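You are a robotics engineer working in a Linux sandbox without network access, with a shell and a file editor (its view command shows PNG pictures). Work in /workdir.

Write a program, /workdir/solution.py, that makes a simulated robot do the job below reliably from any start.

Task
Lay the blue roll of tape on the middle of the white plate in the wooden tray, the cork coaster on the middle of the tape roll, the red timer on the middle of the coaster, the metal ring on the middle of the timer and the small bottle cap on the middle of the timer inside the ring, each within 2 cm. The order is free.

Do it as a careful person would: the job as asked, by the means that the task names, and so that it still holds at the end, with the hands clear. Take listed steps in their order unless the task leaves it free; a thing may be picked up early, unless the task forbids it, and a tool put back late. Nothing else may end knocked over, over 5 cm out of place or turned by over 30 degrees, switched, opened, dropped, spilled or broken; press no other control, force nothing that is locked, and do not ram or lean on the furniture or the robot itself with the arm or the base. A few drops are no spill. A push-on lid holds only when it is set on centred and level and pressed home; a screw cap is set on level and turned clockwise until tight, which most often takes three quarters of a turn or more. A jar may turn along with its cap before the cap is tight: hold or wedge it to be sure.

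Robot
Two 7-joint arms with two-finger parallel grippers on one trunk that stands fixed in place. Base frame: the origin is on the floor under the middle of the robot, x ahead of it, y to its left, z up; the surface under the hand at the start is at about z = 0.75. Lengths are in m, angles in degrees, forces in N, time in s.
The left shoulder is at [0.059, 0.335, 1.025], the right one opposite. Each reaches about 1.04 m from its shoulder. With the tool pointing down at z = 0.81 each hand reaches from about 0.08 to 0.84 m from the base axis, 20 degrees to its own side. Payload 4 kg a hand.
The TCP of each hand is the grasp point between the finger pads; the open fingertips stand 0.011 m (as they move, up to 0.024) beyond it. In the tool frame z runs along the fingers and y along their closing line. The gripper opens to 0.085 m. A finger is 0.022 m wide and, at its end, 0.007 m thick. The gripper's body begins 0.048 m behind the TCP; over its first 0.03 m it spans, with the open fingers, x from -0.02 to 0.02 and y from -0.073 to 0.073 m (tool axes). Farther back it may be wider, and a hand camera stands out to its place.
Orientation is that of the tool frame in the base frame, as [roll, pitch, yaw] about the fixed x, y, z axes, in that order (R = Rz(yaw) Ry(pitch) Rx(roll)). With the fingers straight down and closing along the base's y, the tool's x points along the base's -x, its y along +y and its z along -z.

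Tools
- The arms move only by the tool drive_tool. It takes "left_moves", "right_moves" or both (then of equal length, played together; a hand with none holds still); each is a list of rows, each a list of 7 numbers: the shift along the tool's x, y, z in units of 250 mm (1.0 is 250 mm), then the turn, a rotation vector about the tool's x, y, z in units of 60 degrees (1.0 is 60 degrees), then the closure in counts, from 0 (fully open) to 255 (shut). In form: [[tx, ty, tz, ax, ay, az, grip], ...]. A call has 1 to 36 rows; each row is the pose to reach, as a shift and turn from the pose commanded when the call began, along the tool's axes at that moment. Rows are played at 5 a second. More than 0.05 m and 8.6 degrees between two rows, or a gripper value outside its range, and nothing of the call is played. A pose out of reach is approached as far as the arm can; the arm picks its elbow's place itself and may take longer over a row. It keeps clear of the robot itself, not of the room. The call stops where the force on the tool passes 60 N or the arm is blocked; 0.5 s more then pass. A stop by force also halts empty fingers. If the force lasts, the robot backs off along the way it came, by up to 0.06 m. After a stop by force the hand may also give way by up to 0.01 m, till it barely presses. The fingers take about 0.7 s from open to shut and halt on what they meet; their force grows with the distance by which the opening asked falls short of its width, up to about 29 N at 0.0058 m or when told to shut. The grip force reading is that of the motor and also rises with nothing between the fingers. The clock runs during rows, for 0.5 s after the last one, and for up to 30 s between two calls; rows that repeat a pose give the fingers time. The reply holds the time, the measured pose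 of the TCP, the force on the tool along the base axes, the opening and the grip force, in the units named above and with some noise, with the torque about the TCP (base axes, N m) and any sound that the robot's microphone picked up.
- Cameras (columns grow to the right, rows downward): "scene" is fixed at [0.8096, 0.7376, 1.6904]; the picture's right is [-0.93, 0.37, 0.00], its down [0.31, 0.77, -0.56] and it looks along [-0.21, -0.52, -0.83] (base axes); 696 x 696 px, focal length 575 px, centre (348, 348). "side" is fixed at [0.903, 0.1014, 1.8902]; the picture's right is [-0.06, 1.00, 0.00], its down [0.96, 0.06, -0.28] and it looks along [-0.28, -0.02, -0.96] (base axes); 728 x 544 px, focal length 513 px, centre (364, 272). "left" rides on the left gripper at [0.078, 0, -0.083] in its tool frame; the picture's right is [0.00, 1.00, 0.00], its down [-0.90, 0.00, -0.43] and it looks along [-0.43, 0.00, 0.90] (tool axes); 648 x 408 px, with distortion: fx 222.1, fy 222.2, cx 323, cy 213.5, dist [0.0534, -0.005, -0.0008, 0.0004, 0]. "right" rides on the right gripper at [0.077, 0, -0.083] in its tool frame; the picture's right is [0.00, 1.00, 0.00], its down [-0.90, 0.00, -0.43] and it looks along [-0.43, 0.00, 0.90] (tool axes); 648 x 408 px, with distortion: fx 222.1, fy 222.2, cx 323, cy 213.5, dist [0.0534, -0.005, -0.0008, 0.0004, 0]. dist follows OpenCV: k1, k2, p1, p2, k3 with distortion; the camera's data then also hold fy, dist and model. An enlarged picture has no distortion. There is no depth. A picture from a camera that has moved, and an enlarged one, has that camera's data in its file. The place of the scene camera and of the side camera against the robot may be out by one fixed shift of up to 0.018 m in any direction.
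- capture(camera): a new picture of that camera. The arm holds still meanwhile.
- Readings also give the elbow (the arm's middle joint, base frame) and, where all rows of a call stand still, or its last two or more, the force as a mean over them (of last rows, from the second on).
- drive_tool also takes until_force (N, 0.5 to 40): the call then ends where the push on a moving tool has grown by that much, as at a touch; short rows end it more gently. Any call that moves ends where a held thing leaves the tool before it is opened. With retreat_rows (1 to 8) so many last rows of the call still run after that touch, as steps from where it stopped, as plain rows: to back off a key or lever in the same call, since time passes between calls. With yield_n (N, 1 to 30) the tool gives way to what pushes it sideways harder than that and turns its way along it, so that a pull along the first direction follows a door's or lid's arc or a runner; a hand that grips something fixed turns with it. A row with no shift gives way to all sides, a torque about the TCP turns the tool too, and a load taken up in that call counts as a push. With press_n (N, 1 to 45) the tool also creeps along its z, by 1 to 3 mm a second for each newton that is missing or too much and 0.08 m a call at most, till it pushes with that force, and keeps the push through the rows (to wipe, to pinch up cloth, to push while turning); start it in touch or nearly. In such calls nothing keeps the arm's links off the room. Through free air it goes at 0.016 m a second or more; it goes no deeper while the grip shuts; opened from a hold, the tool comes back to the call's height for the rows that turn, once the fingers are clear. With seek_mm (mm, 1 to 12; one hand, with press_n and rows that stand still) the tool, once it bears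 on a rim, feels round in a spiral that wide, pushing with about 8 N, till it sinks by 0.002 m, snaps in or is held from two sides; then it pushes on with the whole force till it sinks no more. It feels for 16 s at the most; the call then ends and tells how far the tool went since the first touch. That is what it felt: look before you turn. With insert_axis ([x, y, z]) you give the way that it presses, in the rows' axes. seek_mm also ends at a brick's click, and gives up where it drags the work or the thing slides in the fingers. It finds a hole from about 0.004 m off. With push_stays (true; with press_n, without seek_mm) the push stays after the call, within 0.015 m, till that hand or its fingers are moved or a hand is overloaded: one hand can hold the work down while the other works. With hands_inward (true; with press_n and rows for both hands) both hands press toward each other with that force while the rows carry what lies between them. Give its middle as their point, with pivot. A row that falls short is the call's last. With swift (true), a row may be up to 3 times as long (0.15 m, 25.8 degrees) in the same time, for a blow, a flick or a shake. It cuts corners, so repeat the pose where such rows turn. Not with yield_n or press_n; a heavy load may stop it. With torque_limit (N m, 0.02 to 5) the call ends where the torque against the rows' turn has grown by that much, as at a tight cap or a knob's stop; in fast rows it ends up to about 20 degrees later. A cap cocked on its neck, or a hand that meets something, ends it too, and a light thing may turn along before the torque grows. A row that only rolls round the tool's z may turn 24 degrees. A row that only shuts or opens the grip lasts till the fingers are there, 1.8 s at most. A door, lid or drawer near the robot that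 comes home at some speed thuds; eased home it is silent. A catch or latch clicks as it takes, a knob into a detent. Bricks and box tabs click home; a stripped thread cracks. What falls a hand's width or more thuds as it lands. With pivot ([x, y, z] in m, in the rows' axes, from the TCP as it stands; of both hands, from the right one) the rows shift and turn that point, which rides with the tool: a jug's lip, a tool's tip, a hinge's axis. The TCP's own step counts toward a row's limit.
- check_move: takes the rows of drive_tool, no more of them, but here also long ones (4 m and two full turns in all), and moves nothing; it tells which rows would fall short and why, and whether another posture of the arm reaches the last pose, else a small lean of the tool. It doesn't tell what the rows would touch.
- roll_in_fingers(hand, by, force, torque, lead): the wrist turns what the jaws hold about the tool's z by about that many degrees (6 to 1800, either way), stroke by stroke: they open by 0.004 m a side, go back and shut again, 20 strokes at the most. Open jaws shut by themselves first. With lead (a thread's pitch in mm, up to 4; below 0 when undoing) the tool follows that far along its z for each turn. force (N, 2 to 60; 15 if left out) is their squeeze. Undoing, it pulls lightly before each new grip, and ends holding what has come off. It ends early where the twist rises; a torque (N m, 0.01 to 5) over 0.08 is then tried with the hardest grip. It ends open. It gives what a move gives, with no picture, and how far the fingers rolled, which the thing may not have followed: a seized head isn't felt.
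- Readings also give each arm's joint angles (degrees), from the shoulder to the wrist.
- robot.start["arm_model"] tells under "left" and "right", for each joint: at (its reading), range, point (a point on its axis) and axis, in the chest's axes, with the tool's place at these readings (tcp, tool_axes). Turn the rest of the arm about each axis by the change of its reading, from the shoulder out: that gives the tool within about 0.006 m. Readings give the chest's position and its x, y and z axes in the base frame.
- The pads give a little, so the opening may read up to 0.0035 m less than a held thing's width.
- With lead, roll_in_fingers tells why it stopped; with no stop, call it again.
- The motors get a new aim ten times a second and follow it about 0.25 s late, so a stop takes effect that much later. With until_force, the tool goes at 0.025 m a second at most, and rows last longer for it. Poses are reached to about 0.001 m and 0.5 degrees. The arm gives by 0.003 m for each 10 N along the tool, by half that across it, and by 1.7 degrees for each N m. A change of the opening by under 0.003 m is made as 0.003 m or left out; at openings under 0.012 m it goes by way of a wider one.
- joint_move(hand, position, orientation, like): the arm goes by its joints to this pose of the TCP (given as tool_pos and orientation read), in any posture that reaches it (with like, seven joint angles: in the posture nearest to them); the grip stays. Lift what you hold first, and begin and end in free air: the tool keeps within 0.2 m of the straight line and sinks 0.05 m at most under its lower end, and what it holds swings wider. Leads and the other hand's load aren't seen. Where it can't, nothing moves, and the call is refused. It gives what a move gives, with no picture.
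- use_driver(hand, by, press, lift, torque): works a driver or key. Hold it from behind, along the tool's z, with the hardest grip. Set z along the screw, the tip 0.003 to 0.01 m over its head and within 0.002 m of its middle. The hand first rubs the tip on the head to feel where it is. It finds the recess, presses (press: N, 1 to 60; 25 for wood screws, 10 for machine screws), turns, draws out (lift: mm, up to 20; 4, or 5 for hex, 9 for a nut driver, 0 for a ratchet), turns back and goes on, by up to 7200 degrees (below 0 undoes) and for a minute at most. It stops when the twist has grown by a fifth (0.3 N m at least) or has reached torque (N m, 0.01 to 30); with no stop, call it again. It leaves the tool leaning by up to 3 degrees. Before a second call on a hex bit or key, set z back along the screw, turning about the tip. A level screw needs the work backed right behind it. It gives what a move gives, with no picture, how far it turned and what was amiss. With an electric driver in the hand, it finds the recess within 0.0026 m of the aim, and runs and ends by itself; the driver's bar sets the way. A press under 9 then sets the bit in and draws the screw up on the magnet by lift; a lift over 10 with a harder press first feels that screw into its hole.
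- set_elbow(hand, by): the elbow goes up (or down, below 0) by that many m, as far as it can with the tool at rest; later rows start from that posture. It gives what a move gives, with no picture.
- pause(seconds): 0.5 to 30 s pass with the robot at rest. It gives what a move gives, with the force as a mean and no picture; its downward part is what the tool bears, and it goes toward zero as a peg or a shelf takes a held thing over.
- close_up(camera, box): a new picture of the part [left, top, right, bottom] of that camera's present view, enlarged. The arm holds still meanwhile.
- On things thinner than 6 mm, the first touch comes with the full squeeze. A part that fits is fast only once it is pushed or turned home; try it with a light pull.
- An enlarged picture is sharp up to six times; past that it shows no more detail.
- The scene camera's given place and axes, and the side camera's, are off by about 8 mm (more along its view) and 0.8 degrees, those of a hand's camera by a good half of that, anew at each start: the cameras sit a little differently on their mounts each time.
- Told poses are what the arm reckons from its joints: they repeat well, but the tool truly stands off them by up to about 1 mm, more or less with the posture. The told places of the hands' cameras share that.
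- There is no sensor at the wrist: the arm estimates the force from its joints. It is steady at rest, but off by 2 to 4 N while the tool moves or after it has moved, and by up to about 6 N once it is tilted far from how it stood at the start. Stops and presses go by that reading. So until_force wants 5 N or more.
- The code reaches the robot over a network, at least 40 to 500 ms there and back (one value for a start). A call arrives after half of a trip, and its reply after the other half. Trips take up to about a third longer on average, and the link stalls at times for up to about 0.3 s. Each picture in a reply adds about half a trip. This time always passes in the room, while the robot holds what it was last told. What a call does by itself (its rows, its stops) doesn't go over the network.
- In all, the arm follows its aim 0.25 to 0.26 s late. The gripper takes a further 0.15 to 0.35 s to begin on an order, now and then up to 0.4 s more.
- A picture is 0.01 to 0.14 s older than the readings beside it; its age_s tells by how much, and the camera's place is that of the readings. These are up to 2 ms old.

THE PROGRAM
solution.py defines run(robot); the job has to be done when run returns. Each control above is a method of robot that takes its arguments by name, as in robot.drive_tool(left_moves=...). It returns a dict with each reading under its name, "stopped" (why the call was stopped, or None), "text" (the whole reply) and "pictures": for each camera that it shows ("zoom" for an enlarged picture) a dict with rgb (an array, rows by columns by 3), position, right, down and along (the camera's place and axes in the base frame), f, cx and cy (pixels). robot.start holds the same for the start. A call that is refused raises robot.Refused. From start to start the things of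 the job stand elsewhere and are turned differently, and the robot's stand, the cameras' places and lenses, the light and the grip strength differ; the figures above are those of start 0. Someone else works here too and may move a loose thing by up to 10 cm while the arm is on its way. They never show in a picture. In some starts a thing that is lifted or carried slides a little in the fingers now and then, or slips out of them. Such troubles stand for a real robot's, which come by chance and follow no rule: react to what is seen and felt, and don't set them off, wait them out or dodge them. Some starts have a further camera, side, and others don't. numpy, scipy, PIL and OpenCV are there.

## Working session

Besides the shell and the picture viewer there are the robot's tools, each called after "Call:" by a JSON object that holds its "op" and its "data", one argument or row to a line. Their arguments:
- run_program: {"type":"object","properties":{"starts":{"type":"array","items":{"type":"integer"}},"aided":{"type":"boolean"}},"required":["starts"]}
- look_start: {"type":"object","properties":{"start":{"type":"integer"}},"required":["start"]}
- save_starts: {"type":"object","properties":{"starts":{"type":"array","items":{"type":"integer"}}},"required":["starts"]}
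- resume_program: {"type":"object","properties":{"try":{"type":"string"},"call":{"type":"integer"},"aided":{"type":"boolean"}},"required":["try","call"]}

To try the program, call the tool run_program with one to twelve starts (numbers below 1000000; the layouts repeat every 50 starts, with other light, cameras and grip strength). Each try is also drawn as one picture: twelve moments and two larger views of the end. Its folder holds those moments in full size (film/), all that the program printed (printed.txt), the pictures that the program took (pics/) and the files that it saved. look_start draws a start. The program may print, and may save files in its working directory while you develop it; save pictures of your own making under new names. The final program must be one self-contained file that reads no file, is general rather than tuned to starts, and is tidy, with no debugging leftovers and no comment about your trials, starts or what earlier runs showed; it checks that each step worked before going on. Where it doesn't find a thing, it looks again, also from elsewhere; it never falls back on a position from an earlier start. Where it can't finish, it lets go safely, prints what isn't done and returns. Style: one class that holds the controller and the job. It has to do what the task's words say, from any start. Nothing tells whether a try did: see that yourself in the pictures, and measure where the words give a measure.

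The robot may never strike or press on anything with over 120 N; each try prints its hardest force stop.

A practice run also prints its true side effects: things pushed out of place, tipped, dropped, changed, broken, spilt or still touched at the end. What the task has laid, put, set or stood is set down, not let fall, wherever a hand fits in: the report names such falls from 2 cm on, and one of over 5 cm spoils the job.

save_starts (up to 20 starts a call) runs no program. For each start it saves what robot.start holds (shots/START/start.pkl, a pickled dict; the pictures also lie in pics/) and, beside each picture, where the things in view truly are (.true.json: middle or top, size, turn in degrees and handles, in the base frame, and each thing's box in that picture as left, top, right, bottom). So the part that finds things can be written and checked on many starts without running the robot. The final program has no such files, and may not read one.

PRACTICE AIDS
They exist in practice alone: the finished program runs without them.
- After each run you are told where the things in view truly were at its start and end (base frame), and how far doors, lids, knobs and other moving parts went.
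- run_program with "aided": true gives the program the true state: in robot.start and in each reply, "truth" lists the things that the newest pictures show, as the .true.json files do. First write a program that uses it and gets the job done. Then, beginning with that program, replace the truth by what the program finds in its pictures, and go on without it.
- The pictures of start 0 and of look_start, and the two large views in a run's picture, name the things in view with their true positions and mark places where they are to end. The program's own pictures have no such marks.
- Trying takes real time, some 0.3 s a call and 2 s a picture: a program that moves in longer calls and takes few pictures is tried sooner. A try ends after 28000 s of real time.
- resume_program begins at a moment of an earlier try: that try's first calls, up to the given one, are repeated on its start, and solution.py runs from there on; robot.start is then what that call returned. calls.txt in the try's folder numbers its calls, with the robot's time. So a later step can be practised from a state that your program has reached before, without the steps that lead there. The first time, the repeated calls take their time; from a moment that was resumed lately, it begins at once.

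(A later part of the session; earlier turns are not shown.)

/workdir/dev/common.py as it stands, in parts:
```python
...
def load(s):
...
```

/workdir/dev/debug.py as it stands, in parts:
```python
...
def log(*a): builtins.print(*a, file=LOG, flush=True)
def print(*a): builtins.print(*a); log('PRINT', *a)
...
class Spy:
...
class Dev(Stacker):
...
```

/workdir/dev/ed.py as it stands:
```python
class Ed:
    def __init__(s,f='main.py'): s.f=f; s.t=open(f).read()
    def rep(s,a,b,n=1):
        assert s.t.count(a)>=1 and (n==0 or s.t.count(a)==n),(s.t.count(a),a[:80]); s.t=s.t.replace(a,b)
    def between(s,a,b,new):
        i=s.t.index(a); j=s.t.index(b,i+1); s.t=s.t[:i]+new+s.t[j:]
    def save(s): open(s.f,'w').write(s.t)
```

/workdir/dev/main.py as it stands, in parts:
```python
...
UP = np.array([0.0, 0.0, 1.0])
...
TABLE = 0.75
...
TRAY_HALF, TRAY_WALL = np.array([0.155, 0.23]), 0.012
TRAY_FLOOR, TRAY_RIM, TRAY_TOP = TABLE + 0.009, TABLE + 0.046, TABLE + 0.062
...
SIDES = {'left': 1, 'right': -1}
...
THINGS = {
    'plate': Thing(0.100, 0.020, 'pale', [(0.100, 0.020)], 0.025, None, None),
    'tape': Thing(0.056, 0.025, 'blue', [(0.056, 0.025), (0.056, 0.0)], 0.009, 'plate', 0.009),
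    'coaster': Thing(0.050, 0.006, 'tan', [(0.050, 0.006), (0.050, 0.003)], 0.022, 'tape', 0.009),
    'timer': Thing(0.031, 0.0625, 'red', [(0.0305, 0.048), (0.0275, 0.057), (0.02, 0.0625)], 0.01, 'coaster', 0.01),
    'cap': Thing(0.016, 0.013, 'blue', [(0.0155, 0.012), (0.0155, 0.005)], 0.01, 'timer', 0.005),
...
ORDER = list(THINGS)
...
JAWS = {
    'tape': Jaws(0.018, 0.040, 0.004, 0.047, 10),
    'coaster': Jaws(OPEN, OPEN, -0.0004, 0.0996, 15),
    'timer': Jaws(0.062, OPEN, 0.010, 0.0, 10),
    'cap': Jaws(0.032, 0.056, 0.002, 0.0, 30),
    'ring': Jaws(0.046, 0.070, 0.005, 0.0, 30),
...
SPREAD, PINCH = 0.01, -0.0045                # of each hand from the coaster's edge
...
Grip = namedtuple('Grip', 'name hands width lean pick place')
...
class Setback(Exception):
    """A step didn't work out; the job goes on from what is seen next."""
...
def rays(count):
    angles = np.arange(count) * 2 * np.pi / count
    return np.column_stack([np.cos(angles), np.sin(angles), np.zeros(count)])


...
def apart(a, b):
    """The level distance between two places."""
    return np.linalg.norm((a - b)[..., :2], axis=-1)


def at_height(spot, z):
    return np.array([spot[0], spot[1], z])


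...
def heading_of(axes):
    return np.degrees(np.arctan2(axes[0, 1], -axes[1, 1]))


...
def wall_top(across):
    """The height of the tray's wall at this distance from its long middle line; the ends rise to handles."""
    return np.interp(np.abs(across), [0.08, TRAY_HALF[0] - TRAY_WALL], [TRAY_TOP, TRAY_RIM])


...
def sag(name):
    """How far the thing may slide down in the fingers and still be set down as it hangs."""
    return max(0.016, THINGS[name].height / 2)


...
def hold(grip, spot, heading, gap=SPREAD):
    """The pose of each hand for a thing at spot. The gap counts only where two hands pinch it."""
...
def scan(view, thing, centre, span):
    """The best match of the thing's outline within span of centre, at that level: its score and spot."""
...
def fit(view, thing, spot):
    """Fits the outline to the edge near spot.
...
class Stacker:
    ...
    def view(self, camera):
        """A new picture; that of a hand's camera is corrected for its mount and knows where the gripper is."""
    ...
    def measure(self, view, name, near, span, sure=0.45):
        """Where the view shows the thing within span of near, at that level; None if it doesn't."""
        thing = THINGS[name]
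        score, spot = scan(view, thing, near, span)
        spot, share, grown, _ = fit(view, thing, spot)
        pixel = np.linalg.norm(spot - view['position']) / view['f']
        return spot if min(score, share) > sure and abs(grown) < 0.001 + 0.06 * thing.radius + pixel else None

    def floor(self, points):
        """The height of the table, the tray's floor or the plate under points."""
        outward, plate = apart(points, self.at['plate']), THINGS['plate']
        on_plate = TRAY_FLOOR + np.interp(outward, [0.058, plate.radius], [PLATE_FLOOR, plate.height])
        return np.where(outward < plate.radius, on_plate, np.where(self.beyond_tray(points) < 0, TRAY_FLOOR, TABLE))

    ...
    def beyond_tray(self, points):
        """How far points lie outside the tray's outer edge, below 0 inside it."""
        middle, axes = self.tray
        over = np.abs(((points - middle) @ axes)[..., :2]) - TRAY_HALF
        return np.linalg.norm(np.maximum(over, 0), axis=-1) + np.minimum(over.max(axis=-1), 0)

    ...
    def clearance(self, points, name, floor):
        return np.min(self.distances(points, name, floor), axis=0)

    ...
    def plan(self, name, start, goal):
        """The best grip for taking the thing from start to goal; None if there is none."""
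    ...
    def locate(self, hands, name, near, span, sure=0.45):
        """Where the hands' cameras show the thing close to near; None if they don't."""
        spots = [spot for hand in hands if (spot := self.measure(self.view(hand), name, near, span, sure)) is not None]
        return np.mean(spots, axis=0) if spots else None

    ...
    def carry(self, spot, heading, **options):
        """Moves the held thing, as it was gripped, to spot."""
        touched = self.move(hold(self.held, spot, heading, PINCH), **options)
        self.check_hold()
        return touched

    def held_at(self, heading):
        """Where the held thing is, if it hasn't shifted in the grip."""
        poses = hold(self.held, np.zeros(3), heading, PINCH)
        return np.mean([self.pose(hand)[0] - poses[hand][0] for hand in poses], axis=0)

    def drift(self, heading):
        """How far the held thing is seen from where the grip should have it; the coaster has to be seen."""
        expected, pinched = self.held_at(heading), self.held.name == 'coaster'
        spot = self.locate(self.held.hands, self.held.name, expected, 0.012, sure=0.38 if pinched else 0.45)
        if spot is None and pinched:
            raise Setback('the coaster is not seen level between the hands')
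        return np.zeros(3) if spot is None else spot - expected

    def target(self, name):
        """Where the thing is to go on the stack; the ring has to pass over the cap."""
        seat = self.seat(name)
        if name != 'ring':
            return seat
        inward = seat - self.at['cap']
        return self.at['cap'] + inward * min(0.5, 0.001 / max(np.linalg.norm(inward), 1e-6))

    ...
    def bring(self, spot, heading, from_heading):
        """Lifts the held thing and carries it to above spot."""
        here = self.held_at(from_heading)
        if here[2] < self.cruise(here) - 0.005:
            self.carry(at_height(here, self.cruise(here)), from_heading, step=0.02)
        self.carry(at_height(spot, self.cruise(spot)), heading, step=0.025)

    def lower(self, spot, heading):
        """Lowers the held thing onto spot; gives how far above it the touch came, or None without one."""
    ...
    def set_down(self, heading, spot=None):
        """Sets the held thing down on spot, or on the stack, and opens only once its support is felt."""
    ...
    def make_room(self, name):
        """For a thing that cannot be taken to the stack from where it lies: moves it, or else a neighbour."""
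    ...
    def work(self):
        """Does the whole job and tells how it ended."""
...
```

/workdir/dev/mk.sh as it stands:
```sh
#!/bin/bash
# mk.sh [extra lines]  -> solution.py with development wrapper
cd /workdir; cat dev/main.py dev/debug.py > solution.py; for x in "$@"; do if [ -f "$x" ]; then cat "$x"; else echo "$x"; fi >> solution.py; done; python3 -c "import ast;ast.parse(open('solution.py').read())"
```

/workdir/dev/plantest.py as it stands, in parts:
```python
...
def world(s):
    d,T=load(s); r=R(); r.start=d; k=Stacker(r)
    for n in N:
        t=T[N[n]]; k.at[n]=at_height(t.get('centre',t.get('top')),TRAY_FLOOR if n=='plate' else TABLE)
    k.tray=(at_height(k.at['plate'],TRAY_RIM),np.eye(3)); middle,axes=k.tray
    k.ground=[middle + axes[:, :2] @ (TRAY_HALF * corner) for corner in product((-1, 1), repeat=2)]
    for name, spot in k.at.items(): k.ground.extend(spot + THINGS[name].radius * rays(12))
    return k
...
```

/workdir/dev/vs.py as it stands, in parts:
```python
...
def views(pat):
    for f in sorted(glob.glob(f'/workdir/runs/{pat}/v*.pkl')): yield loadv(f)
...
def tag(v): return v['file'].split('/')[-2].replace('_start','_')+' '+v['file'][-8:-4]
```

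```bash
cd /workdir/dev; cat > q8.py <<'E'
from vs import *
import collections
class S(Stacker):
    def __init__(s): pass
s=S()
def hang(view, thing, spot, sunk):
    _, spot = max((scan(view, thing, spot - d * UP, 0.012) for d in np.arange(0, sunk, 0.005)), key=lambda m: m[0])
    spot, _, grown, _ = fit(view, thing, spot)
    radius, height = thing.outline[0]
    return spot - (spot + height*UP - view['position']) * grown / (radius + grown)
SAG=dict(tape=.021,timer=.032,cap=.011,ring=.023)
R=collections.defaultdict(list)
for pat in ('020_*','022_*','024_*','025_*'):
  for v in views(pat):
    n=v['held']
    if n in (None,'coaster') or not ('drift' in v['who'] or 'set_down' in v['who']) or v['T'][n] is None: continue
    p,ax=v['pose']; hd=heading_of(ax); lean=np.degrees(np.arctan2(ax[2,0],-ax[2,2]))
    cands=[p-hold(Grip(n,{'left':sd},0,lean,0,0),np.zeros(3),hd,PINCH)['left'][0] for sd in ((1,-1) if n=='tape' else (0,))]
    t=v['T'][n]; exp=min(cands,key=lambda c:apart(c,t))
    old=s.measure(v,n,exp,.012); h=hang(v,THINGS[n],exp,SAG[n]); new=s.measure(v,n,h,.012)
    eo=(exp if old is None else old)-t; en=(exp if new is None else new)-t
    R[n].append((apart(eo,0),apart(en,0),en[2],old is None,new is None))
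    if abs(exp[2]-t[2])>.004 or apart(en,0)>.003 or abs(en[2])>.006: print(tag(v),n,'true drift',(t-exp)*1e3,'old',old is not None,eo*1e3,'new',new is not None,en*1e3,v['tilt'][n])
for n,r in R.items():
    r=np.array(r,float); print(n,len(r),'old xy',np.percentile(r[:,0],[50,90,100])*1e3,'new xy',np.percentile(r[:,1],[50,90,100])*1e3,'z',np.percentile(r[:,2],[0,10,50,90,100])*1e3,'none',r[:,3].sum(),r[:,4].sum())
E
python3 q8.py; grep -B4 -A2 'out of reach' ../runs/025_start112/log.txt | sed -e 's/array//g; s/  */ /g' | cut -c1-250 | head -12
```

```text
020_31 v039 timer true drift [-0.5 -0.6  0.2] old True [ 0.9 -0.3 -0.2] new True [ -3.1  -1.9 -15.4] 0
020_33 v060 timer true drift [0.8 0.9 0.9] old True [-1.7 -1.2 -0.9] new True [-1.8 -1.4 -7.3] 0
020_38 v043 cap true drift [-0.5  0.5 -0.3] old True [-0.  -1.2  0.3] new True [-0.9 -0.8 -6.8] 0
022_67 v038 timer true drift [  0.1  -0.4 -28.5] old False [-0.1  0.4 28.5] new True [-0.1 -0.4 -1.6] 0
022_67 v039 timer true drift [  0.9   0.5 -29. ] old False [-0.9 -0.5 29. ] new True [-0.8 -0.9 -1.4] 0
022_67 v040 timer true drift [  0.3  -0.4 -29. ] old False [-0.3  0.4 29. ] new True [-0.  -0.2 -1.3] 0
022_67 v060 timer true drift [-0.3  0.1 -0.2] old True [ 0.6 -0.6  0.2] new True [  0.5  -1.1 -10.1] 0
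022_72 v038 timer true drift [ 1.2 -1.  -0.2] old True [-1.4  0.5  0.2] new True [-9.8 -3.4 -9. ] 0
022_83 v038 timer true drift [1.3 0.1 0.1] old True [ 1.5 -1.4 -0.1] new True [-4.  -2.7 -6.5] 0
024_101 v022 tape true drift [-1.   1.8 -2.1] old True [ 3.2 -0.3  2.1] new True [ 2.8 -3.4 -4.8] 7
024_101 v038 timer true drift [-0.4 -0.2  0.3] old True [ 4.   0.6 -0.3] new True [-0.7 -0.7 -9.7] 0
024_101 v064 cap true drift [-0.8 -0.3 -0.3] old True [ 2.3 -0.6  0.3] new True [ 0.7 -0.9 -8.7] 0
024_103 v038 timer true drift [2.  0.6 0.1] old True [-2.5  0.4 -0.1] new True [ -5.3  -0.9 -10.5] 0
024_104 v038 timer true drift [-0.  -0.3  1.3] old True [ 0.6 -0.1 -1.3] new True [  0.1  -0.5 -10. ] 0
024_105 v037 timer true drift [ 1.8  0.7 -0.2] old True [-1.1  1.3  0.2] new True [-3.3 -0.3 -9.4] 0
024_107 v069 timer true drift [ 0.4 -0.8  0.3] old True [ 4.1  3.  -0.3] new True [-0.   1.7 -7.7] 1
024_109 v066 cap true drift [-0.7  0.4  0.9] old True [ 0.6 -0.7 -0.9] new True [ 0.1 -0.3 -6.4] 1
024_110 v042 timer true drift [ 0.2 -0.   0.5] old True [ 1.   0.3 -0.5] new True [-3.8 -1.6 -6.5] 0
025_107 v039 timer true drift [ 0.2 -0.8  0.1] old True [ 4.9  2.9 -0.1] new True [ 0.8  1.3 -7.9] 0
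025_113 v050 timer true drift [-0.7  0.3 -1. ] old True [1.5 0.9 1. ] new True [-0.3  0.4 -8. ] 0
025_113 v055 cap true drift [ 0.7 -0.8 -0.3] old True [-0.2  0.3  0.3] new True [-1.   0.5 -7.2] 0
025_113 v072 ring true drift [  0.2  -0.4 -18.7] old False [-0.2  0.4 18.7] new True [-2.3  1.4 -2.3] 2
025_113 v073 ring true drift [ -0.4  -0.1 -19.1] old False [ 0.4  0.1 19.1] new True [ 0.9  1.5 -1.2] 1
025_113 v074 ring true drift [ -0.4   0.3 -19.2] old False [ 0.4 -0.3 19.2] new True [-1.8  0.9 -3. ] 1
025_113 v075 ring true drift [ -0.7   0.4 -21.2] old False [ 0.7 -0.4 21.2] new True [-1.2  0.5 -0.6] 1
025_113 v076 ring true drift [ -0.7   0.5 -21.5] old True [ 7.3 -3.4 21.5] new True [-1.1  0.6 -3. ] 0
025_113 v077 ring true drift [ -0.   -0.3 -21.3] old True [ 0.1  1.3 21.3] new True [ 0.6 -0.   4.2] 5
025_113 v100 ring true drift [ -1.5   0.9 -17.3] old False [ 1.5 -0.9 17.3] new True [-1.2  1.5 -6.2] 0
025_113 v101 ring true drift [ -1.1   0.5 -16.6] old False [ 1.1 -0.5 16.6] new True [-1.8  1.1 -1. ] 0
025_113 v102 ring true drift [ -1.9   0.2 -16.3] old True [ 1.5  0.  16.3] new True [-0.6  0.9 -0.6] 0
025_113 v103 ring true drift [ -1.6   0.9 -17.2] old False [ 1.6 -0.9 17.2] new True [-0.9  1.  -0.4] 0
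025_113 v104 ring true drift [ -1.6   0.9 -17.1] old True [ 1.2 -0.3 17.1] new True [-1.1  0.7 -0.6] 0
025_113 v105 ring true drift [ -2.    0.5 -16.9] old False [ 2.  -0.5 16.9] new True [-0.9  1.3 -0.4] 0
025_113 v124 ring true drift [-0.6  0.1 -1.3] old True [0.5 0.3 1.3] new True [-0.5  0.7 -6.5] 179
025_115 v040 timer true drift [ 0.  -0.3  0.3] old True [ 0.1  0.5 -0.3] new True [ 2.9  1.5 -1.1] 1
025_116 v037 timer true drift [-1.3 -0.1  0.3] old True [ 4.8 -0.6 -0.3] new True [ 1.1 -2.  -6.7] 1
025_117 v038 timer true drift [-0.9 -0.5 -0.5] old True [-0.4 -0.6  0.5] new True [-0.8 -0.2 -9.8] 0
025_119 v037 timer true drift [ 0.7 -0.   0.8] old True [-2.  -1.6 -0.8] new True [-2.8 -2.1 -7.2] 0
025_120 v038 timer true drift [0.7 0.1 0.5] old True [-1.4 -0.9 -0.5] new True [-2.3 -1.5 -8.2] 0
tape 36 old xy [1.  1.9 3.2] new xy [1.  1.7 4.4] z [-4.8 -2.7 -1.1 -0.1  0.3] none 0.0 0.0
timer 38 old xy [1.7 3.5 5.7] new xy [ 1.9  3.8 10.4] z [-15.4  -9.8  -5.6  -0.7   1.3] none 3.0 1.0
cap 36 old xy [1.3 2.2 2.6] new xy [1.  1.9 2.5] z [-8.7 -6.1 -4.3 -2.3  2.4] none 0.0 0.0
ring 47 old xy [1.2 2.  8.1] new xy [1.3 1.9 2.7] z [-6.5 -3.3  0.1  1.6  4.2] none 8.0 0.0
 v49 pick/hover/has_moved coaster ok sc 0.99 sh 1.00 gr -0.5 err -0.1 0.0 0.0 tilt 0
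 v48 pick/hover/has_moved cap ok sc 0.95 sh 0.88 gr 1.4 err -1.9 -6.1 0.5 tilt 0
 #162 343 pick/pick l [0.5924, -0.047, 0.8636] J[22, 44, -13, 84, -6, 31, 33] F[1.2, 1.1, 1.9] w0.0848 r [0.4039, -0.1608, 0.8638] J[-96, -44, -115, 112, -21, 45, -72] F[0.6, -0.3, -0.9] w0.0851 
 #163 348 pick/pick l [0.5963, -0.0468, 0.771] J[22, 52, -13, 87, -5, 18, 35] F[1.8, 2.9, 9.2] w0.0864 r [0.4043, -0.1612, 0.7642] J[-103, -54, -127, 116, -31, 32, -68] F[-0.7, 0.0, 2.3] w0.0851 
PRINT Setback: a pose was out of reach
 #164 351 rise/shift l [0.5959, -0.0457, 0.9498] J[22, 38, -13, 78, -5, 43, 31] F[1.6, 1.5, -0.3] w0.0848 r [0.4042, -0.1605, 0.9495] J[-90, -38, -106, 106, -14, 58, -74] F[2.2, -0.6, -1.0] w0.0851 
 #165 357 rest/unwind r [0.4001, -0.5198, 1.0298] J[-46, 14, -21, 95, 5, 72, 24] F[0.7, -0.7, 1.6] w0.0851 
```

```bash
cd /workdir/dev; cat > e.py <<'E'
from ed import Ed
e=Ed()
e.rep("    return max(0.016, THINGS[name].height / 2)\n","    return np.clip(THINGS[name].height - JAWS[name].tip, 0.016, 0.032)\n")
e.rep('''def edge_field(view, lines):''','''def hanging_spot(view, name, spot):
    """Where a held thing that may have slid down from spot is, by the size of its outline."""
    thing = THINGS[name]
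    matches = [scan(view, thing, spot - sunk * UP, 0.012) for sunk in np.arange(0, sag(name), 0.005)]
    spot, _, grown, _ = fit(view, thing, max(matches, key=lambda match: match[0])[1])
    radius, height = thing.outline[0]
    return spot - (spot + height * UP - view['position']) * grown / (radius + grown)


def edge_field(view, lines):''')
e.between('''    def drift(self, heading):''','''    def target(self, name):''','''    def drift(self, heading):
        """How far the held thing is seen from where the grip should have it; the coaster has to be seen."""
        name, hands, expected = self.held.name, self.held.hands, self.held_at(heading)
        if name == 'ring':
            view = self.view(*hands)
            spot = self.measure(view, name, hanging_spot(view, name, expected), 0.012)
        else:
            spot = self.locate(hands, name, expected, 0.012, sure=0.38 if name == 'coaster' else 0.45)
        if spot is None and name == 'coaster':
            raise Setback('the coaster is not seen level between the hands')
        return np.zeros(3) if spot is None else spot - expected

''')
e.rep('''                drift = self.drift(heading)
                self.carry(goal - drift + over, heading, step=0.005)
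                early = self.lower(goal - drift, heading)
                if early is not None and early < (0.008 if name == 'ring' and spot is None else sag(name)):
''','''                drift = self.drift(heading)
                corrected = at_height(goal - drift, goal[2])
                self.carry(corrected + over, heading, step=0.005)
                early = self.lower(corrected, heading)
                around_cap = name == 'ring' and spot is None
                if early is not None and early < (0.006 + max(-drift[2], 0) if around_cap else sag(name)):
''')
e.rep('''        """How far points, lowered from above, are from the tray's walls and from each thing that rises over floor."""''',
      '''        """How far points, lowered from above, are from the tray's walls and from all else that rises over floor."""''')
e.rep('''        solids = [(np.abs(self.beyond_tray(points) + TRAY_WALL / 2) - TRAY_WALL / 2, wall_top(across))]
''','''        beyond = self.beyond_tray(points)
        solids = [(np.abs(beyond + TRAY_WALL / 2) - TRAY_WALL / 2, wall_top(across))]
        if floor < TRAY_FLOOR:
            solids.append((beyond, TRAY_FLOOR))
''')
e.rep('''                if abs(pick - place) < 160:
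''','''                if abs(pick - place) < 160 and alike < 2:
''')
e.save()
E
python3 e.py; ./mk.sh; cat plantest.py
```

```text
import sys,time; from common import *
import main; from main import *
np.set_printoptions(precision=3,suppress=True,linewidth=170)
N={'tape':'masking tape','coaster':'coaster','timer':'kitchen timer','cap':'lid','ring':'napkin ring','plate':'side plate_top'}
class R: pass
def world(s):
    d,T=load(s); r=R(); r.start=d; k=Stacker(r)
    for n in N:
        t=T[N[n]]; k.at[n]=at_height(t.get('centre',t.get('top')),TRAY_FLOOR if n=='plate' else TABLE)
    k.tray=(at_height(k.at['plate'],TRAY_RIM),np.eye(3)); middle,axes=k.tray
    k.ground=[middle + axes[:, :2] @ (TRAY_HALF * corner) for corner in product((-1, 1), repeat=2)]
    for name, spot in k.at.items(): k.ground.extend(spot + THINGS[name].radius * rays(12))
    return k
if __name__=='__main__':
  for s in starts():
    k=world(s); out=[]
    for n in ORDER[1:]:
        t0=time.time(); g=k.plan(n,k.at[n],k.target(n))
        if g is None:
            k.slide_coaster=lambda spot: (out.append(f'SLIDE {k.at["coaster"][:2]}->{spot[:2]}'),k.at.update(coaster=spot),True)[-1]
            k.look_at=lambda *a:None; main.is_bare=lambda *a:True
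            k.sight=lambda m,p,spans:(p+UP*THINGS[m].height/2,UP); k.travel=lambda *a:1/0
            try:
                for _ in range(3):
                    k.make_room(n); g=k.plan(n,k.at[n],k.target(n))
                    if g: break
            except Setback as e: out.append('FAIL '+str(e))
            out.append('%.0fs'%(time.time()-t0))
        out.append(f"{n[:2]}:"+(''.join(h[0] for h in g.hands)+f" {g.lean} {g.pick:.0f}>{g.place:.0f}" if g else 'NONE'))
        k.at[n]=k.target(n); k.stack.append(n)
    print(s,' | '.join(out),flush=True)
```

```bash
cd /workdir/dev; nproc; cat > mc.py <<'E'
import os; os.environ['OMP_NUM_THREADS']=os.environ['OPENBLAS_NUM_THREADS']='1'
from plantest import *
from multiprocessing import Pool
def sim(job):
    s,name,seed=job
    k=world(s); k.tray=(at_height(k.at['plate'],TABLE),np.eye(3)); rng=np.random.default_rng(seed*1000+s); out=[]
    for n in ORDER[1:ORDER.index(name)]: k.at[n]=k.target(n); k.stack.append(n)
    for _ in range(200):
        a=rng.uniform(0,2*np.pi); p=k.at[name]+rng.uniform(.04,.1)*np.array([np.cos(a),np.sin(a),0])
        if k.clearance(p+THINGS[name].radius*rays(24),name,TABLE).min()>.004 and k.beyond_tray(p)>0 and p[0]>.3: break
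    k.at[name]=p
    def slide(spot): out.append(f'slide{spot[:2]}'); k.at['coaster']=spot
    def move(poses,**o): k.aim.update(poses); return False
    k.slide_coaster=slide; k.look_at=lambda p,*a:dict(position=p); main.is_bare=lambda *a:True
    k.sight=lambda m,p,span:(1,k.at[m]+UP*THINGS[m].height/2,UP); k.travel=lambda poses,o:move(poses); k.move=move
    k.can_follow=lambda r:True; k.set_jaws=lambda *a:None; k.check_hold=lambda:None
    def release(): out.append('move '+k.held.name); k.held=None
    k.release=release
    t0=time.time(); ok=True
    for n in ORDER[ORDER.index(name):]:
        try:
            for _ in range(6):
                g=k.plan(n,k.at[n],k.target(n))
                if g: break
                k.make_room(n)
            else: raise Setback('loop')
        except Setback as e: out.append('FAIL '+str(e)); ok=False; break
        k.at[n]=k.target(n); k.stack.append(n)
    return job,ok,p,out,time.time()-t0
if __name__=='__main__':
    import collections
    jobs=[(s,n,seed) for s in range(40) for n in sys.argv[2:] for seed in range(int(sys.argv[1]))]
    C=collections.Counter()
    with Pool(os.cpu_count()) as P:
        for job,ok,p,out,t in P.imap_unordered(sim,jobs):
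            C[job[1],'n']+=1; C[job[1],'room']+=bool(out); C[job[1],'fail']+=not ok
            if not ok or len(out)>2: print(job,p[:2],out,'%.0fs'%t,flush=True)
    print(sorted(C.items()))
E
timeout 560 python3 mc.py 3 tape coaster timer cap ring
```

```text
2
[(('cap', 'fail'), 0), (('cap', 'n'), 120), (('cap', 'room'), 1), (('coaster', 'fail'), 0), (('coaster', 'n'), 120), (('coaster', 'room'), 11), (('ring', 'fail'), 0), (('ring', 'n'), 120), (('ring', 'room'), 0), (('tape', 'fail'), 0), (('tape', 'n'), 120), (('tape', 'room'), 6), (('timer', 'fail'), 0), (('timer', 'n'), 120), (('timer', 'room'), 0)]
```

Call:
{"op": "run_program", "data": {
  "starts": [112,113,123,124,125,126,127,128,129,130],
  "aided": true
}}

```text
start 112: the program ran to its end; ended at 342 s after 166 calls; force stops 0; side effects: none; picture: runs/026_start112/film.png
truly, at the start (base frame, m): masking tape middle [0.393, 0.235, 0.762], turned -90.0 degrees; side plate top [0.73, -0.173, 0.765], turned -90.0 degrees; coaster middle [0.424, -0.165, 0.753], turned -14.0 degrees; kitchen timer middle [0.506, -0.436, 0.767], turned -178.0 degrees; coaster top [0.424, -0.165, 0.756], turned -14.0 degrees; napkin ring middle [0.506, -0.017, 0.764], turned 115.0 degrees; dial middle [0.506, -0.436, 0.798], turned to 0.0 degrees (shut 0.0, open 355.0); lid middle [0.77, 0.177, 0.756], turned -90.0 degrees; side plate middle [0.73, -0.173, 0.769], turned -90.0 degrees; wooden tray middle [0.73, -0.173, 0.781], turned -90.0 degrees
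truly, at the end (base frame, m): masking tape middle [0.729, -0.173, 0.778], turned -52.0 degrees; side plate top [0.73, -0.173, 0.765], turned -90.0 degrees; coaster middle [0.73, -0.174, 0.793], turned -42.0 degrees; kitchen timer middle [0.73, -0.174, 0.813], turned -156.0 degrees; coaster top [0.73, -0.174, 0.796], turned -42.0 degrees; napkin ring middle [0.729, -0.176, 0.872], turned 92.0 degrees; dial middle [0.73, -0.174, 0.844], turned to 0.2 degrees (shut 0.0, open 355.0); lid middle [0.73, -0.173, 0.865], turned -115.0 degrees
truly, parts that move: dial turns from 0 (shut) to 355 (open) degrees: 0 at the start, 0 to 0.2 on the way, 0.2 at the end; box end flap turns from 0 (shut) to 90 (open) degrees: 0 at the start, 0 to 0 on the way, 0 at the end
The stack is complete.

start 113: the program ran to its end; ended at 359 s after 166 calls; force stops 0; side effects: none; picture: runs/026_start113/film.png
truly, at the start (base frame, m): masking tape middle [0.592, 0.301, 0.762], turned 101.0 degrees; side plate top [0.73, -0.161, 0.765], turned -90.0 degrees; coaster middle [0.405, -0.099, 0.753], turned 117.0 degrees; kitchen timer middle [0.566, -0.561, 0.767], turned -61.0 degrees; coaster top [0.405, -0.099, 0.756], turned 117.0 degrees; napkin ring middle [0.47, 0.138, 0.764], turned -161.0 degrees; dial middle [0.566, -0.561, 0.798], turned to 0.0 degrees (shut 0.0, open 355.0); lid middle [0.77, 0.189, 0.756], turned -90.0 degrees; side plate middle [0.73, -0.161, 0.769], turned -90.0 degrees; wooden tray middle [0.73, -0.161, 0.781], turned -90.0 degrees
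truly, at the end (base frame, m): masking tape middle [0.73, -0.161, 0.778], turned 84.0 degrees; side plate top [0.73, -0.161, 0.765], turned -90.0 degrees; coaster middle [0.731, -0.161, 0.793], turned 156.0 degrees; kitchen timer middle [0.733, -0.161, 0.813], turned -22.0 degrees; coaster top [0.731, -0.161, 0.796], turned 156.0 degrees; napkin ring middle [0.733, -0.162, 0.872], turned -142.0 degrees; dial middle [0.733, -0.161, 0.844], turned to 0.1 degrees (shut 0.0, open 355.0); lid middle [0.732, -0.161, 0.865], turned -116.0 degrees
truly, parts that move: dial turns from 0 (shut) to 355 (open) degrees: 0 at the start, 0 to 0.1 on the way, 0.1 at the end; box end flap turns from 0 (shut) to 90 (open) degrees: 0 at the start, 0 to 0 on the way, 0 at the end
The stack is complete.

start 123: the program ran to its end; ended at 330 s after 162 calls; force stops 0; side effects: none; picture: runs/026_start123/film.png
truly, at the start (base frame, m): masking tape middle [0.516, 0.543, 0.762], turned 103.0 degrees; side plate top [0.68, 0.116, 0.765], turned -90.0 degrees; coaster middle [0.373, -0.04, 0.753], turned 172.0 degrees; kitchen timer middle [0.478, -0.346, 0.767], turned 140.0 degrees; coaster top [0.373, -0.04, 0.756], turned 172.0 degrees; napkin ring middle [0.441, 0.22, 0.764], turned 118.0 degrees; dial middle [0.478, -0.346, 0.798], turned to 0.0 degrees (shut 0.0, open 355.0); lid middle [0.72, 0.466, 0.756], turned -90.0 degrees; side plate middle [0.68, 0.116, 0.769], turned -90.0 degrees; wooden tray middle [0.68, 0.116, 0.781], turned -90.0 degrees
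truly, at the end (base frame, m): masking tape middle [0.679, 0.116, 0.778], turned 61.0 degrees; side plate top [0.68, 0.116, 0.765], turned -90.0 degrees; coaster middle [0.68, 0.115, 0.793], turned 153.0 degrees; kitchen timer middle [0.681, 0.114, 0.813], turned -168.0 degrees; coaster top [0.68, 0.115, 0.796], turned 153.0 degrees; napkin ring middle [0.681, 0.114, 0.872], turned 160.0 degrees; dial middle [0.681, 0.114, 0.844], turned to 0.3 degrees (shut 0.0, open 355.0); lid middle [0.681, 0.114, 0.865], turned -120.0 degrees
truly, parts that move: dial turns from 0 (shut) to 355 (open) degrees: 0 at the start, 0 to 0.4 on the way, 0.3 at the end; box end flap turns from 0 (shut) to 90 (open) degrees: 0 at the start, 0 to 0 on the way, 0 at the end
The stack is complete.

start 124: the program ran to its end; ended at 362 s after 171 calls; force stops 0; side effects: none; picture: runs/026_start124/film.png
truly, at the start (base frame, m): masking tape middle [0.423, 0.222, 0.762], turned 79.0 degrees; side plate top [0.68, -0.159, 0.765], turned -90.0 degrees; coaster middle [0.435, -0.441, 0.753], turned -24.0 degrees; kitchen timer middle [0.647, -0.445, 0.767], turned 28.0 degrees; coaster top [0.435, -0.441, 0.756], turned -24.0 degrees; napkin ring middle [0.414, -0.126, 0.764], turned -36.0 degrees; dial middle [0.647, -0.445, 0.798], turned to 0.0 degrees (shut 0.0, open 355.0); lid middle [0.72, 0.191, 0.756], turned -90.0 degrees; marker pen middle [0.767, -0.503, 0.759], turned -110.0 degrees; marker cap middle [0.816, -0.519, 0.758], turned -110.0 degrees; side plate middle [0.68, -0.159, 0.769], turned -90.0 degrees; wooden tray middle [0.68, -0.159, 0.781], turned -90.0 degrees
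truly, at the end (base frame, m): masking tape middle [0.68, -0.159, 0.778], turned 102.0 degrees; side plate top [0.68, -0.159, 0.765], turned -90.0 degrees; coaster middle [0.682, -0.159, 0.793], turned -35.0 degrees; kitchen timer middle [0.684, -0.159, 0.813], turned 130.0 degrees; coaster top [0.682, -0.159, 0.796], turned -35.0 degrees; napkin ring middle [0.684, -0.158, 0.872], turned -5.0 degrees; dial middle [0.684, -0.159, 0.844], turned to 0.0 degrees (shut 0.0, open 355.0); lid middle [0.683, -0.158, 0.865], turned -116.0 degrees; marker pen middle [0.767, -0.503, 0.759], turned -110.0 degrees
truly, parts that move: dial turns from 0 (shut) to 355 (open) degrees: 0 at the start, 0 to 0.1 on the way, 0 at the end; box end flap turns from 0 (shut) to 90 (open) degrees: 0 at the start, 0 to 0 on the way, 0 at the end
The stack is complete.

start 125: the program ran to its end; ended at 562 s after 285 calls; force stops 0; side effects: none; picture: runs/026_start125/film.png
truly, at the start (base frame, m): masking tape middle [0.677, 0.572, 0.762], turned -87.0 degrees; side plate top [0.78, 0.084, 0.765], turned -90.0 degrees; coaster middle [0.491, -0.133, 0.753], turned 34.0 degrees; kitchen timer middle [0.761, -0.476, 0.767], turned 0.0 degrees; coaster top [0.491, -0.133, 0.756], turned 34.0 degrees; napkin ring middle [0.476, 0.561, 0.764], turned -89.0 degrees; dial middle [0.761, -0.476, 0.798], turned to 0.0 degrees (shut 0.0, open 355.0); lid middle [0.82, 0.434, 0.756], turned -90.0 degrees; side plate middle [0.78, 0.084, 0.769], turned -90.0 degrees; wooden tray middle [0.78, 0.084, 0.781], turned -90.0 degrees
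truly, at the end (base frame, m): masking tape middle [0.778, 0.084, 0.778], turned -107.0 degrees; coaster middle [0.779, 0.084, 0.793], turned 30.0 degrees; kitchen timer middle [0.78, 0.084, 0.813], turned 36.0 degrees; coaster top [0.779, 0.084, 0.796], turned 30.0 degrees; napkin ring middle [0.781, 0.084, 0.872], turned -159.0 degrees; dial middle [0.78, 0.084, 0.844], turned to 0.0 degrees (shut 0.0, open 355.0); lid middle [0.782, 0.084, 0.865], turned -120.0 degrees
truly, parts that move: dial turns from 0 (shut) to 355 (open) degrees: 0 at the start, 0 to 0.1 on the way, 0 at the end; box end flap turns from 0 (shut) to 90 (open) degrees: 0 at the start, 0 to 0 on the way, 0 at the end
Setback: the timer is not in the fingers
Setback: the ring is not in the fingers
Setback: the ring is not in the fingers
The stack is complete.

start 126: the program ran to its end; ended at 340 s after 163 calls; force stops 0; side effects: none; picture: runs/026_start126/film.png
truly, at the start (base frame, m): masking tape middle [0.553, 0.349, 0.762], turned 53.0 degrees; side plate top [0.68, -0.088, 0.765], turned -90.0 degrees; coaster middle [0.436, -0.034, 0.753], turned -153.0 degrees; kitchen timer middle [0.351, -0.423, 0.767], turned -16.0 degrees; coaster top [0.436, -0.034, 0.756], turned -153.0 degrees; napkin ring middle [0.352, 0.121, 0.764], turned -72.0 degrees; dial middle [0.351, -0.423, 0.798], turned to 0.0 degrees (shut 0.0, open 355.0); lid middle [0.72, 0.262, 0.756], turned -90.0 degrees; side plate middle [0.68, -0.088, 0.769], turned -90.0 degrees; wooden tray middle [0.68, -0.088, 0.781], turned -90.0 degrees
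truly, at the end (base frame, m): masking tape middle [0.679, -0.088, 0.778], turned 18.0 degrees; side plate top [0.68, -0.088, 0.765], turned -90.0 degrees; coaster middle [0.679, -0.088, 0.793], turned -157.0 degrees; kitchen timer middle [0.68, -0.086, 0.813], turned 22.0 degrees; coaster top [0.679, -0.088, 0.796], turned -157.0 degrees; napkin ring middle [0.68, -0.086, 0.872], turned -10.0 degrees; dial middle [0.68, -0.086, 0.844], turned to 0.0 degrees (shut 0.0, open 355.0); lid middle [0.68, -0.085, 0.865], turned -117.0 degrees; marker pen middle [0.767, -0.503, 0.759], turned -110.0 degrees
truly, parts that move: dial turns from 0 (shut) to 355 (open) degrees: 0 at the start, 0 to 0 on the way, 0 at the end; box end flap turns from 0 (shut) to 90 (open) degrees: 0 at the start, 0 to 0 on the way, 0 at the end
The stack is complete.

start 127: the program ran to its end; ended at 317 s after 171 calls; force stops 0; side effects: none; picture: runs/026_start127/film.png
truly, at the start (base frame, m): masking tape middle [0.668, 0.379, 0.762], turned 3.0 degrees; side plate top [0.73, 0.003, 0.765], turned -90.0 degrees; coaster middle [0.498, -0.125, 0.753], turned -13.0 degrees; kitchen timer middle [0.643, -0.514, 0.767], turned 75.0 degrees; coaster top [0.498, -0.125, 0.756], turned -13.0 degrees; napkin ring middle [0.522, 0.187, 0.764], turned 137.0 degrees; dial middle [0.643, -0.514, 0.798], turned to 0.0 degrees (shut 0.0, open 355.0); lid middle [0.77, 0.353, 0.756], turned -90.0 degrees; side plate middle [0.73, 0.003, 0.769], turned -90.0 degrees; wooden tray middle [0.73, 0.003, 0.781], turned -90.0 degrees
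truly, at the end (base frame, m): masking tape middle [0.729, 0.004, 0.778], turned -18.0 degrees; side plate top [0.73, 0.003, 0.765], turned -90.0 degrees; coaster middle [0.729, 0.003, 0.793], turned -1.0 degrees; kitchen timer middle [0.727, 0.002, 0.813], turned 119.0 degrees; coaster top [0.729, 0.003, 0.796], turned -1.0 degrees; napkin ring middle [0.726, 0.003, 0.872], turned 129.0 degrees; dial middle [0.727, 0.002, 0.844], turned to 0.0 degrees (shut 0.0, open 355.0); lid middle [0.726, 0.003, 0.865], turned -119.0 degrees
truly, parts that move: dial turns from 0 (shut) to 355 (open) degrees: 0 at the start, 0 to 0 on the way, 0 at the end; box end flap turns from 0 (shut) to 90 (open) degrees: 0 at the start, 0 to 0 on the way, 0 at the end
The stack is complete.

start 128: the program ran to its end; ended at 392 s after 203 calls; force stops 0; side effects: none; picture: runs/026_start128/film.png
truly, at the start (base frame, m): masking tape middle [0.72, 0.601, 0.762], turned -73.0 degrees; side plate top [0.78, 0.109, 0.765], turned -90.0 degrees; coaster middle [0.536, 0.144, 0.753], turned 45.0 degrees; kitchen timer middle [0.886, -0.248, 0.767], turned -41.0 degrees; coaster top [0.536, 0.144, 0.756], turned 45.0 degrees; napkin ring middle [0.432, 0.354, 0.764], turned -142.0 degrees; dial middle [0.886, -0.248, 0.798], turned to 0.0 degrees (shut 0.0, open 355.0); lid middle [0.82, 0.459, 0.756], turned -90.0 degrees; side plate middle [0.78, 0.109, 0.769], turned -90.0 degrees; wooden tray middle [0.78, 0.109, 0.781], turned -90.0 degrees
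truly, at the end (base frame, m): masking tape middle [0.78, 0.11, 0.778], turned -112.0 degrees; side plate top [0.78, 0.109, 0.765], turned -90.0 degrees; coaster middle [0.78, 0.11, 0.793], turned 29.0 degrees; kitchen timer middle [0.78, 0.109, 0.813], turned -15.0 degrees; coaster top [0.78, 0.11, 0.796], turned 29.0 degrees; napkin ring middle [0.78, 0.111, 0.872], turned -101.0 degrees; dial middle [0.78, 0.109, 0.844], turned to 0.0 degrees (shut 0.0, open 355.0); lid middle [0.78, 0.11, 0.865], turned -117.0 degrees
truly, parts that move: dial turns from 0 (shut) to 355 (open) degrees: 0 at the start, 0 to 0 on the way, 0 at the end; box end flap turns from 0 (shut) to 90 (open) degrees: 0 at the start, 0 to 0 on the way, 0 at the end
Setback: the tape is not in the fingers
The stack is complete.

start 129: the program ran to its end; ended at 387 s after 181 calls; force stops 0; side effects: none; picture: runs/026_start129/film.png
truly, at the start (base frame, m): masking tape middle [0.524, 0.627, 0.762], turned 112.0 degrees; side plate top [0.68, 0.13, 0.765], turned -90.0 degrees; coaster middle [0.383, -0.105, 0.753], turned 151.0 degrees; kitchen timer middle [0.596, -0.185, 0.767], turned 128.0 degrees; coaster top [0.383, -0.105, 0.756], turned 151.0 degrees; napkin ring middle [0.4, 0.484, 0.764], turned -99.0 degrees; dial middle [0.596, -0.185, 0.798], turned to 0.0 degrees (shut 0.0, open 355.0); lid middle [0.72, 0.48, 0.756], turned -90.0 degrees; side plate middle [0.68, 0.13, 0.769], turned -90.0 degrees; wooden tray middle [0.68, 0.13, 0.781], turned -90.0 degrees
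truly, at the end (base frame, m): masking tape middle [0.68, 0.13, 0.778], turned 62.0 degrees; side plate top [0.68, 0.13, 0.765], turned -90.0 degrees; coaster middle [0.679, 0.13, 0.793], turned 150.0 degrees; kitchen timer middle [0.68, 0.129, 0.813], turned 158.0 degrees; coaster top [0.679, 0.13, 0.796], turned 150.0 degrees; napkin ring middle [0.681, 0.13, 0.872], turned -81.0 degrees; dial middle [0.68, 0.129, 0.844], turned to 0.3 degrees (shut 0.0, open 355.0); lid middle [0.68, 0.13, 0.865], turned -121.0 degrees
truly, parts that move: dial turns from 0 (shut) to 355 (open) degrees: 0 at the start, 0 to 0.3 on the way, 0.3 at the end; box end flap turns from 0 (shut) to 90 (open) degrees: 0 at the start, 0 to 0 on the way, 0 at the end
The stack is complete.

start 130: the program ran to its end; ended at 371 s after 164 calls; force stops 0; side effects: none; picture: runs/026_start130/film.png
truly, at the start (base frame, m): masking tape middle [0.551, 0.37, 0.762], turned 29.0 degrees; side plate top [0.73, -0.005, 0.765], turned -90.0 degrees; coaster middle [0.409, -0.135, 0.753], turned -155.0 degrees; kitchen timer middle [0.671, -0.351, 0.767], turned -57.0 degrees; coaster top [0.409, -0.135, 0.756], turned -155.0 degrees; napkin ring middle [0.429, 0.238, 0.764], turned -139.0 degrees; dial middle [0.671, -0.351, 0.798], turned to 0.0 degrees (shut 0.0, open 355.0); lid middle [0.77, 0.345, 0.756], turned -90.0 degrees; side plate middle [0.73, -0.005, 0.769], turned -90.0 degrees; wooden tray middle [0.73, -0.005, 0.781], turned -90.0 degrees
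truly, at the end (base frame, m): masking tape middle [0.728, -0.008, 0.778], turned -1.0 degrees; side plate top [0.73, -0.005, 0.765], turned -90.0 degrees; coaster middle [0.728, -0.008, 0.793], turned -173.0 degrees; kitchen timer middle [0.726, -0.01, 0.813], turned -29.0 degrees; coaster top [0.728, -0.008, 0.796], turned -173.0 degrees; napkin ring middle [0.726, -0.01, 0.872], turned -91.0 degrees; dial middle [0.726, -0.01, 0.844], turned to 0.2 degrees (shut 0.0, open 355.0); lid middle [0.726, -0.01, 0.865], turned -131.0 degrees
truly, parts that move: dial turns from 0 (shut) to 355 (open) degrees: 0 at the start, 0 to 0.2 on the way, 0.2 at the end; box end flap turns from 0 (shut) to 90 (open) degrees: 0 at the start, 0 to 0 on the way, 0 at the end
The stack is complete.
```

```bash
cd /workdir/dev; cp main.py main_v8.py; timeout 570 python3 mc.py 12 coaster
```

```text
[(('coaster', 'fail'), 0), (('coaster', 'n'), 480), (('coaster', 'room'), 50)]
```

```bash
cd /workdir/dev; sed -n '84,90p' ../runs/025_start112/calls.txt | cut -c1-120; sed -n '232,238p' ../runs/025_start113/calls.txt | cut -c1-120; grep -h -E 'CAL|SURVEY' ../runs/025_start11[23]/log.txt | sed 's/.*tray/tray/'; python3 - <<'E'
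import pickle
d=pickle.load(open('/workdir/shots/12/start.pkl','rb'))
print(d['chest position'],[d['arm_model'][h]['point'][1] for h in ('left','right')])
for r,k in (('025_start112',28),('025_start113',71)):
    v=pickle.load(open(f'/workdir/runs/{r}/v{k:03d}.pkl','rb')); print({n:p.round(4).tolist() for n,p in v['at'].items()},v['stack'])
E
```

```text
84 174.4 s drive_tool
85 177.7 s drive_tool
86 180.5 s drive_tool
87 185.7 s drive_tool
88 187.6 s drive_tool
89 187.7 s capture
90 188.0 s capture
232 460.2 s drive_tool
233 462.5 s drive_tool
234 467.6 s drive_tool
235 467.8 s capture
236 469.8 s drive_tool
237 471.3 s drive_tool
238 471.5 s capture
CAL left [ 2.6793 -1.2337 -2.0292] [ 0.0583 -0.133  -0.2139] [ 0.3232 -0.7742  0.    ]
CAL right [ -2.0731  -6.405  -11.4631] [ 0.0848 -0.082  -0.0183] [1.1257 0.2082 0.    ]
tray [ 0.7311 -0.1728  0.75  ] 0.5
CAL left [-4.9799 -2.9254  9.3978] [ 0.1229 -0.1885 -0.0447] [-0.5022  0.6815  0.    ]
CAL right [ 2.4601  2.787  -2.7724] [-0.2784  0.0792  0.0084] [1.4999 0.4673 0.    ]
tray [ 0.7315 -0.1605  0.75  ] -0.5
[-0.0001, 0.0001, 1.0248] [[0.0621, 0.3349, 0.0], [0.0628, -0.3346, 0.0]]
{'plate': [0.7303, -0.1735, 0.759], 'tape': [0.7296, -0.1727, 0.765], 'ring': [0.5049, -0.018, 0.75], 'coaster': [0.4963, -0.1018, 0.75], 'cap': [0.7669, 0.1755, 0.75], 'timer': [0.5069, -0.4347, 0.75]} ['plate', 'tape']
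{'plate': [0.7294, -0.1597, 0.759], 'cap': [0.7296, -0.1586, 0.8585], 'coaster': [0.7306, -0.1593, 0.79], 'timer': [0.7297, -0.1594, 0.796], 'tape': [0.729, -0.1591, 0.765], 'ring': [0.4729, 0.1403, 0.75]} ['plate', 'tape', 'coaster', 'timer', 'cap']
```

```bash
cd /workdir/dev; cat > x_res.py <<'E'
def resumed(robot, at, stack, mounts, tray, yaw):
    sp = Spy(robot); sp.start = dict(robot.start, pictures={'scene': 0}, arm_model={h: {'point': [0, [0.0625, 0.335 * SIDES[h], 0]]} for h in SIDES})
    s = Dev(sp); s.at = {n: np.array(p) for n, p in at.items()}; s.stack = stack
    s.mount = {h: np.r_[np.array(m[:3]) / 1e3, np.radians(m[3:])] for h, m in zip(SIDES, mounts)}
    s.tray = np.array(tray), Rotation.from_euler('z', yaw, degrees=True).as_matrix()
    s.ground = [s.tray[0] + s.tray[1][:, :2] @ (TRAY_HALF * c) for c in product((-1, 1), repeat=2)]
    for n, p in s.at.items(): s.ground.extend(p + THINGS[n].radius * rays(12))
    return s
def run(robot):
    try:
        if robot.start['clock'] < 300:
            s = resumed(robot, {'plate': [0.7303, -0.1735, 0.759], 'tape': [0.7296, -0.1727, 0.765], 'ring': [0.5049, -0.018, 0.75], 'coaster': [0.4963, -0.1018, 0.75], 'cap': [0.7669, 0.1755, 0.75], 'timer': [0.5069, -0.4347, 0.75]}, ['plate', 'tape'],
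                        [[2.6793, -1.2337, -2.0292, 0.0583, -0.133, -0.2139], [-2.0731, -6.405, -11.4631, 0.0848, -0.082, -0.0183]], [0.7311, -0.1728, 0.75], 0.5)
            s.ground.extend([[.393, .235 + .056, .75], [.393 - .056, .235, .75], [.424 - .05, -.165, .75]]); s.ground = [np.array(g) for g in s.ground]
            s.busy = set(SIDES)
        else:
            s = resumed(robot, {'plate': [0.7294, -0.1597, 0.759], 'cap': [0.7296, -0.1586, 0.8585], 'coaster': [0.7306, -0.1593, 0.79], 'timer': [0.7297, -0.1594, 0.796], 'tape': [0.729, -0.1591, 0.765], 'ring': [0.4729, 0.1403, 0.75]}, ['plate', 'tape', 'coaster', 'timer', 'cap'],
                        [[-4.9799, -2.9254, 9.3978, 0.1229, -0.1885, -0.0447], [2.4601, 2.787, -2.7724, -0.2784, 0.0792, 0.0084]], [0.7315, -0.1605, 0.75], -0.5)
            s.busy = {'left'}; s.opening['left'] = .034; hd = heading_of(s.aim['left'][1]); s.held = Grip('ring', {'left': 0}, .046, 30, 5, hd)
            s.bring(s.target('ring'), hd, hd); s.set_down(hd); s.stack.append('ring')
        s.origins = np.array(list(s.at.values())); s.work()
    except Exception: log(traceback.format_exc()); raise
E
./mk.sh dev/x_res.py
```

```text
(no output)
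```

Call:
{"op": "resume_program", "data": {
  "try": "025_start112",
  "call": 87,
  "aided": true
}}

```text
start 112: the program ran to its end; ended at 425 s after 122 calls; force stops 0; side effects: none; picture: runs/027_start112/film.png
truly, at the start (base frame, m): masking tape middle [0.393, 0.235, 0.762], turned -90.0 degrees; side plate top [0.73, -0.173, 0.765], turned -90.0 degrees; coaster middle [0.424, -0.165, 0.753], turned -14.0 degrees; kitchen timer middle [0.506, -0.436, 0.767], turned -178.0 degrees; coaster top [0.424, -0.165, 0.756], turned -14.0 degrees; napkin ring middle [0.506, -0.017, 0.764], turned 115.0 degrees; dial middle [0.506, -0.436, 0.798], turned to 0.0 degrees (shut 0.0, open 355.0); lid middle [0.77, 0.177, 0.756], turned -90.0 degrees; side plate middle [0.73, -0.173, 0.769], turned -90.0 degrees; wooden tray middle [0.73, -0.173, 0.781], turned -90.0 degrees
truly, at the end (base frame, m): masking tape middle [0.729, -0.172, 0.778], turned -51.0 degrees; side plate top [0.73, -0.173, 0.765], turned -90.0 degrees; coaster middle [0.729, -0.172, 0.793], turned -37.0 degrees; kitchen timer middle [0.731, -0.171, 0.813], turned -151.0 degrees; coaster top [0.729, -0.172, 0.796], turned -37.0 degrees; napkin ring middle [0.726, -0.171, 0.872], turned 90.0 degrees; dial middle [0.731, -0.171, 0.844], turned to 0.7 degrees (shut 0.0, open 355.0); lid middle [0.73, -0.171, 0.865], turned -115.0 degrees
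truly, parts that move: dial turns from 0 (shut) to 355 (open) degrees: 0 at the start, 0 to 0.7 on the way, 0.7 at the end; box end flap turns from 0 (shut) to 90 (open) degrees: 0 at the start, 0 to 0 on the way, 0 at the end
The stack is complete.
```

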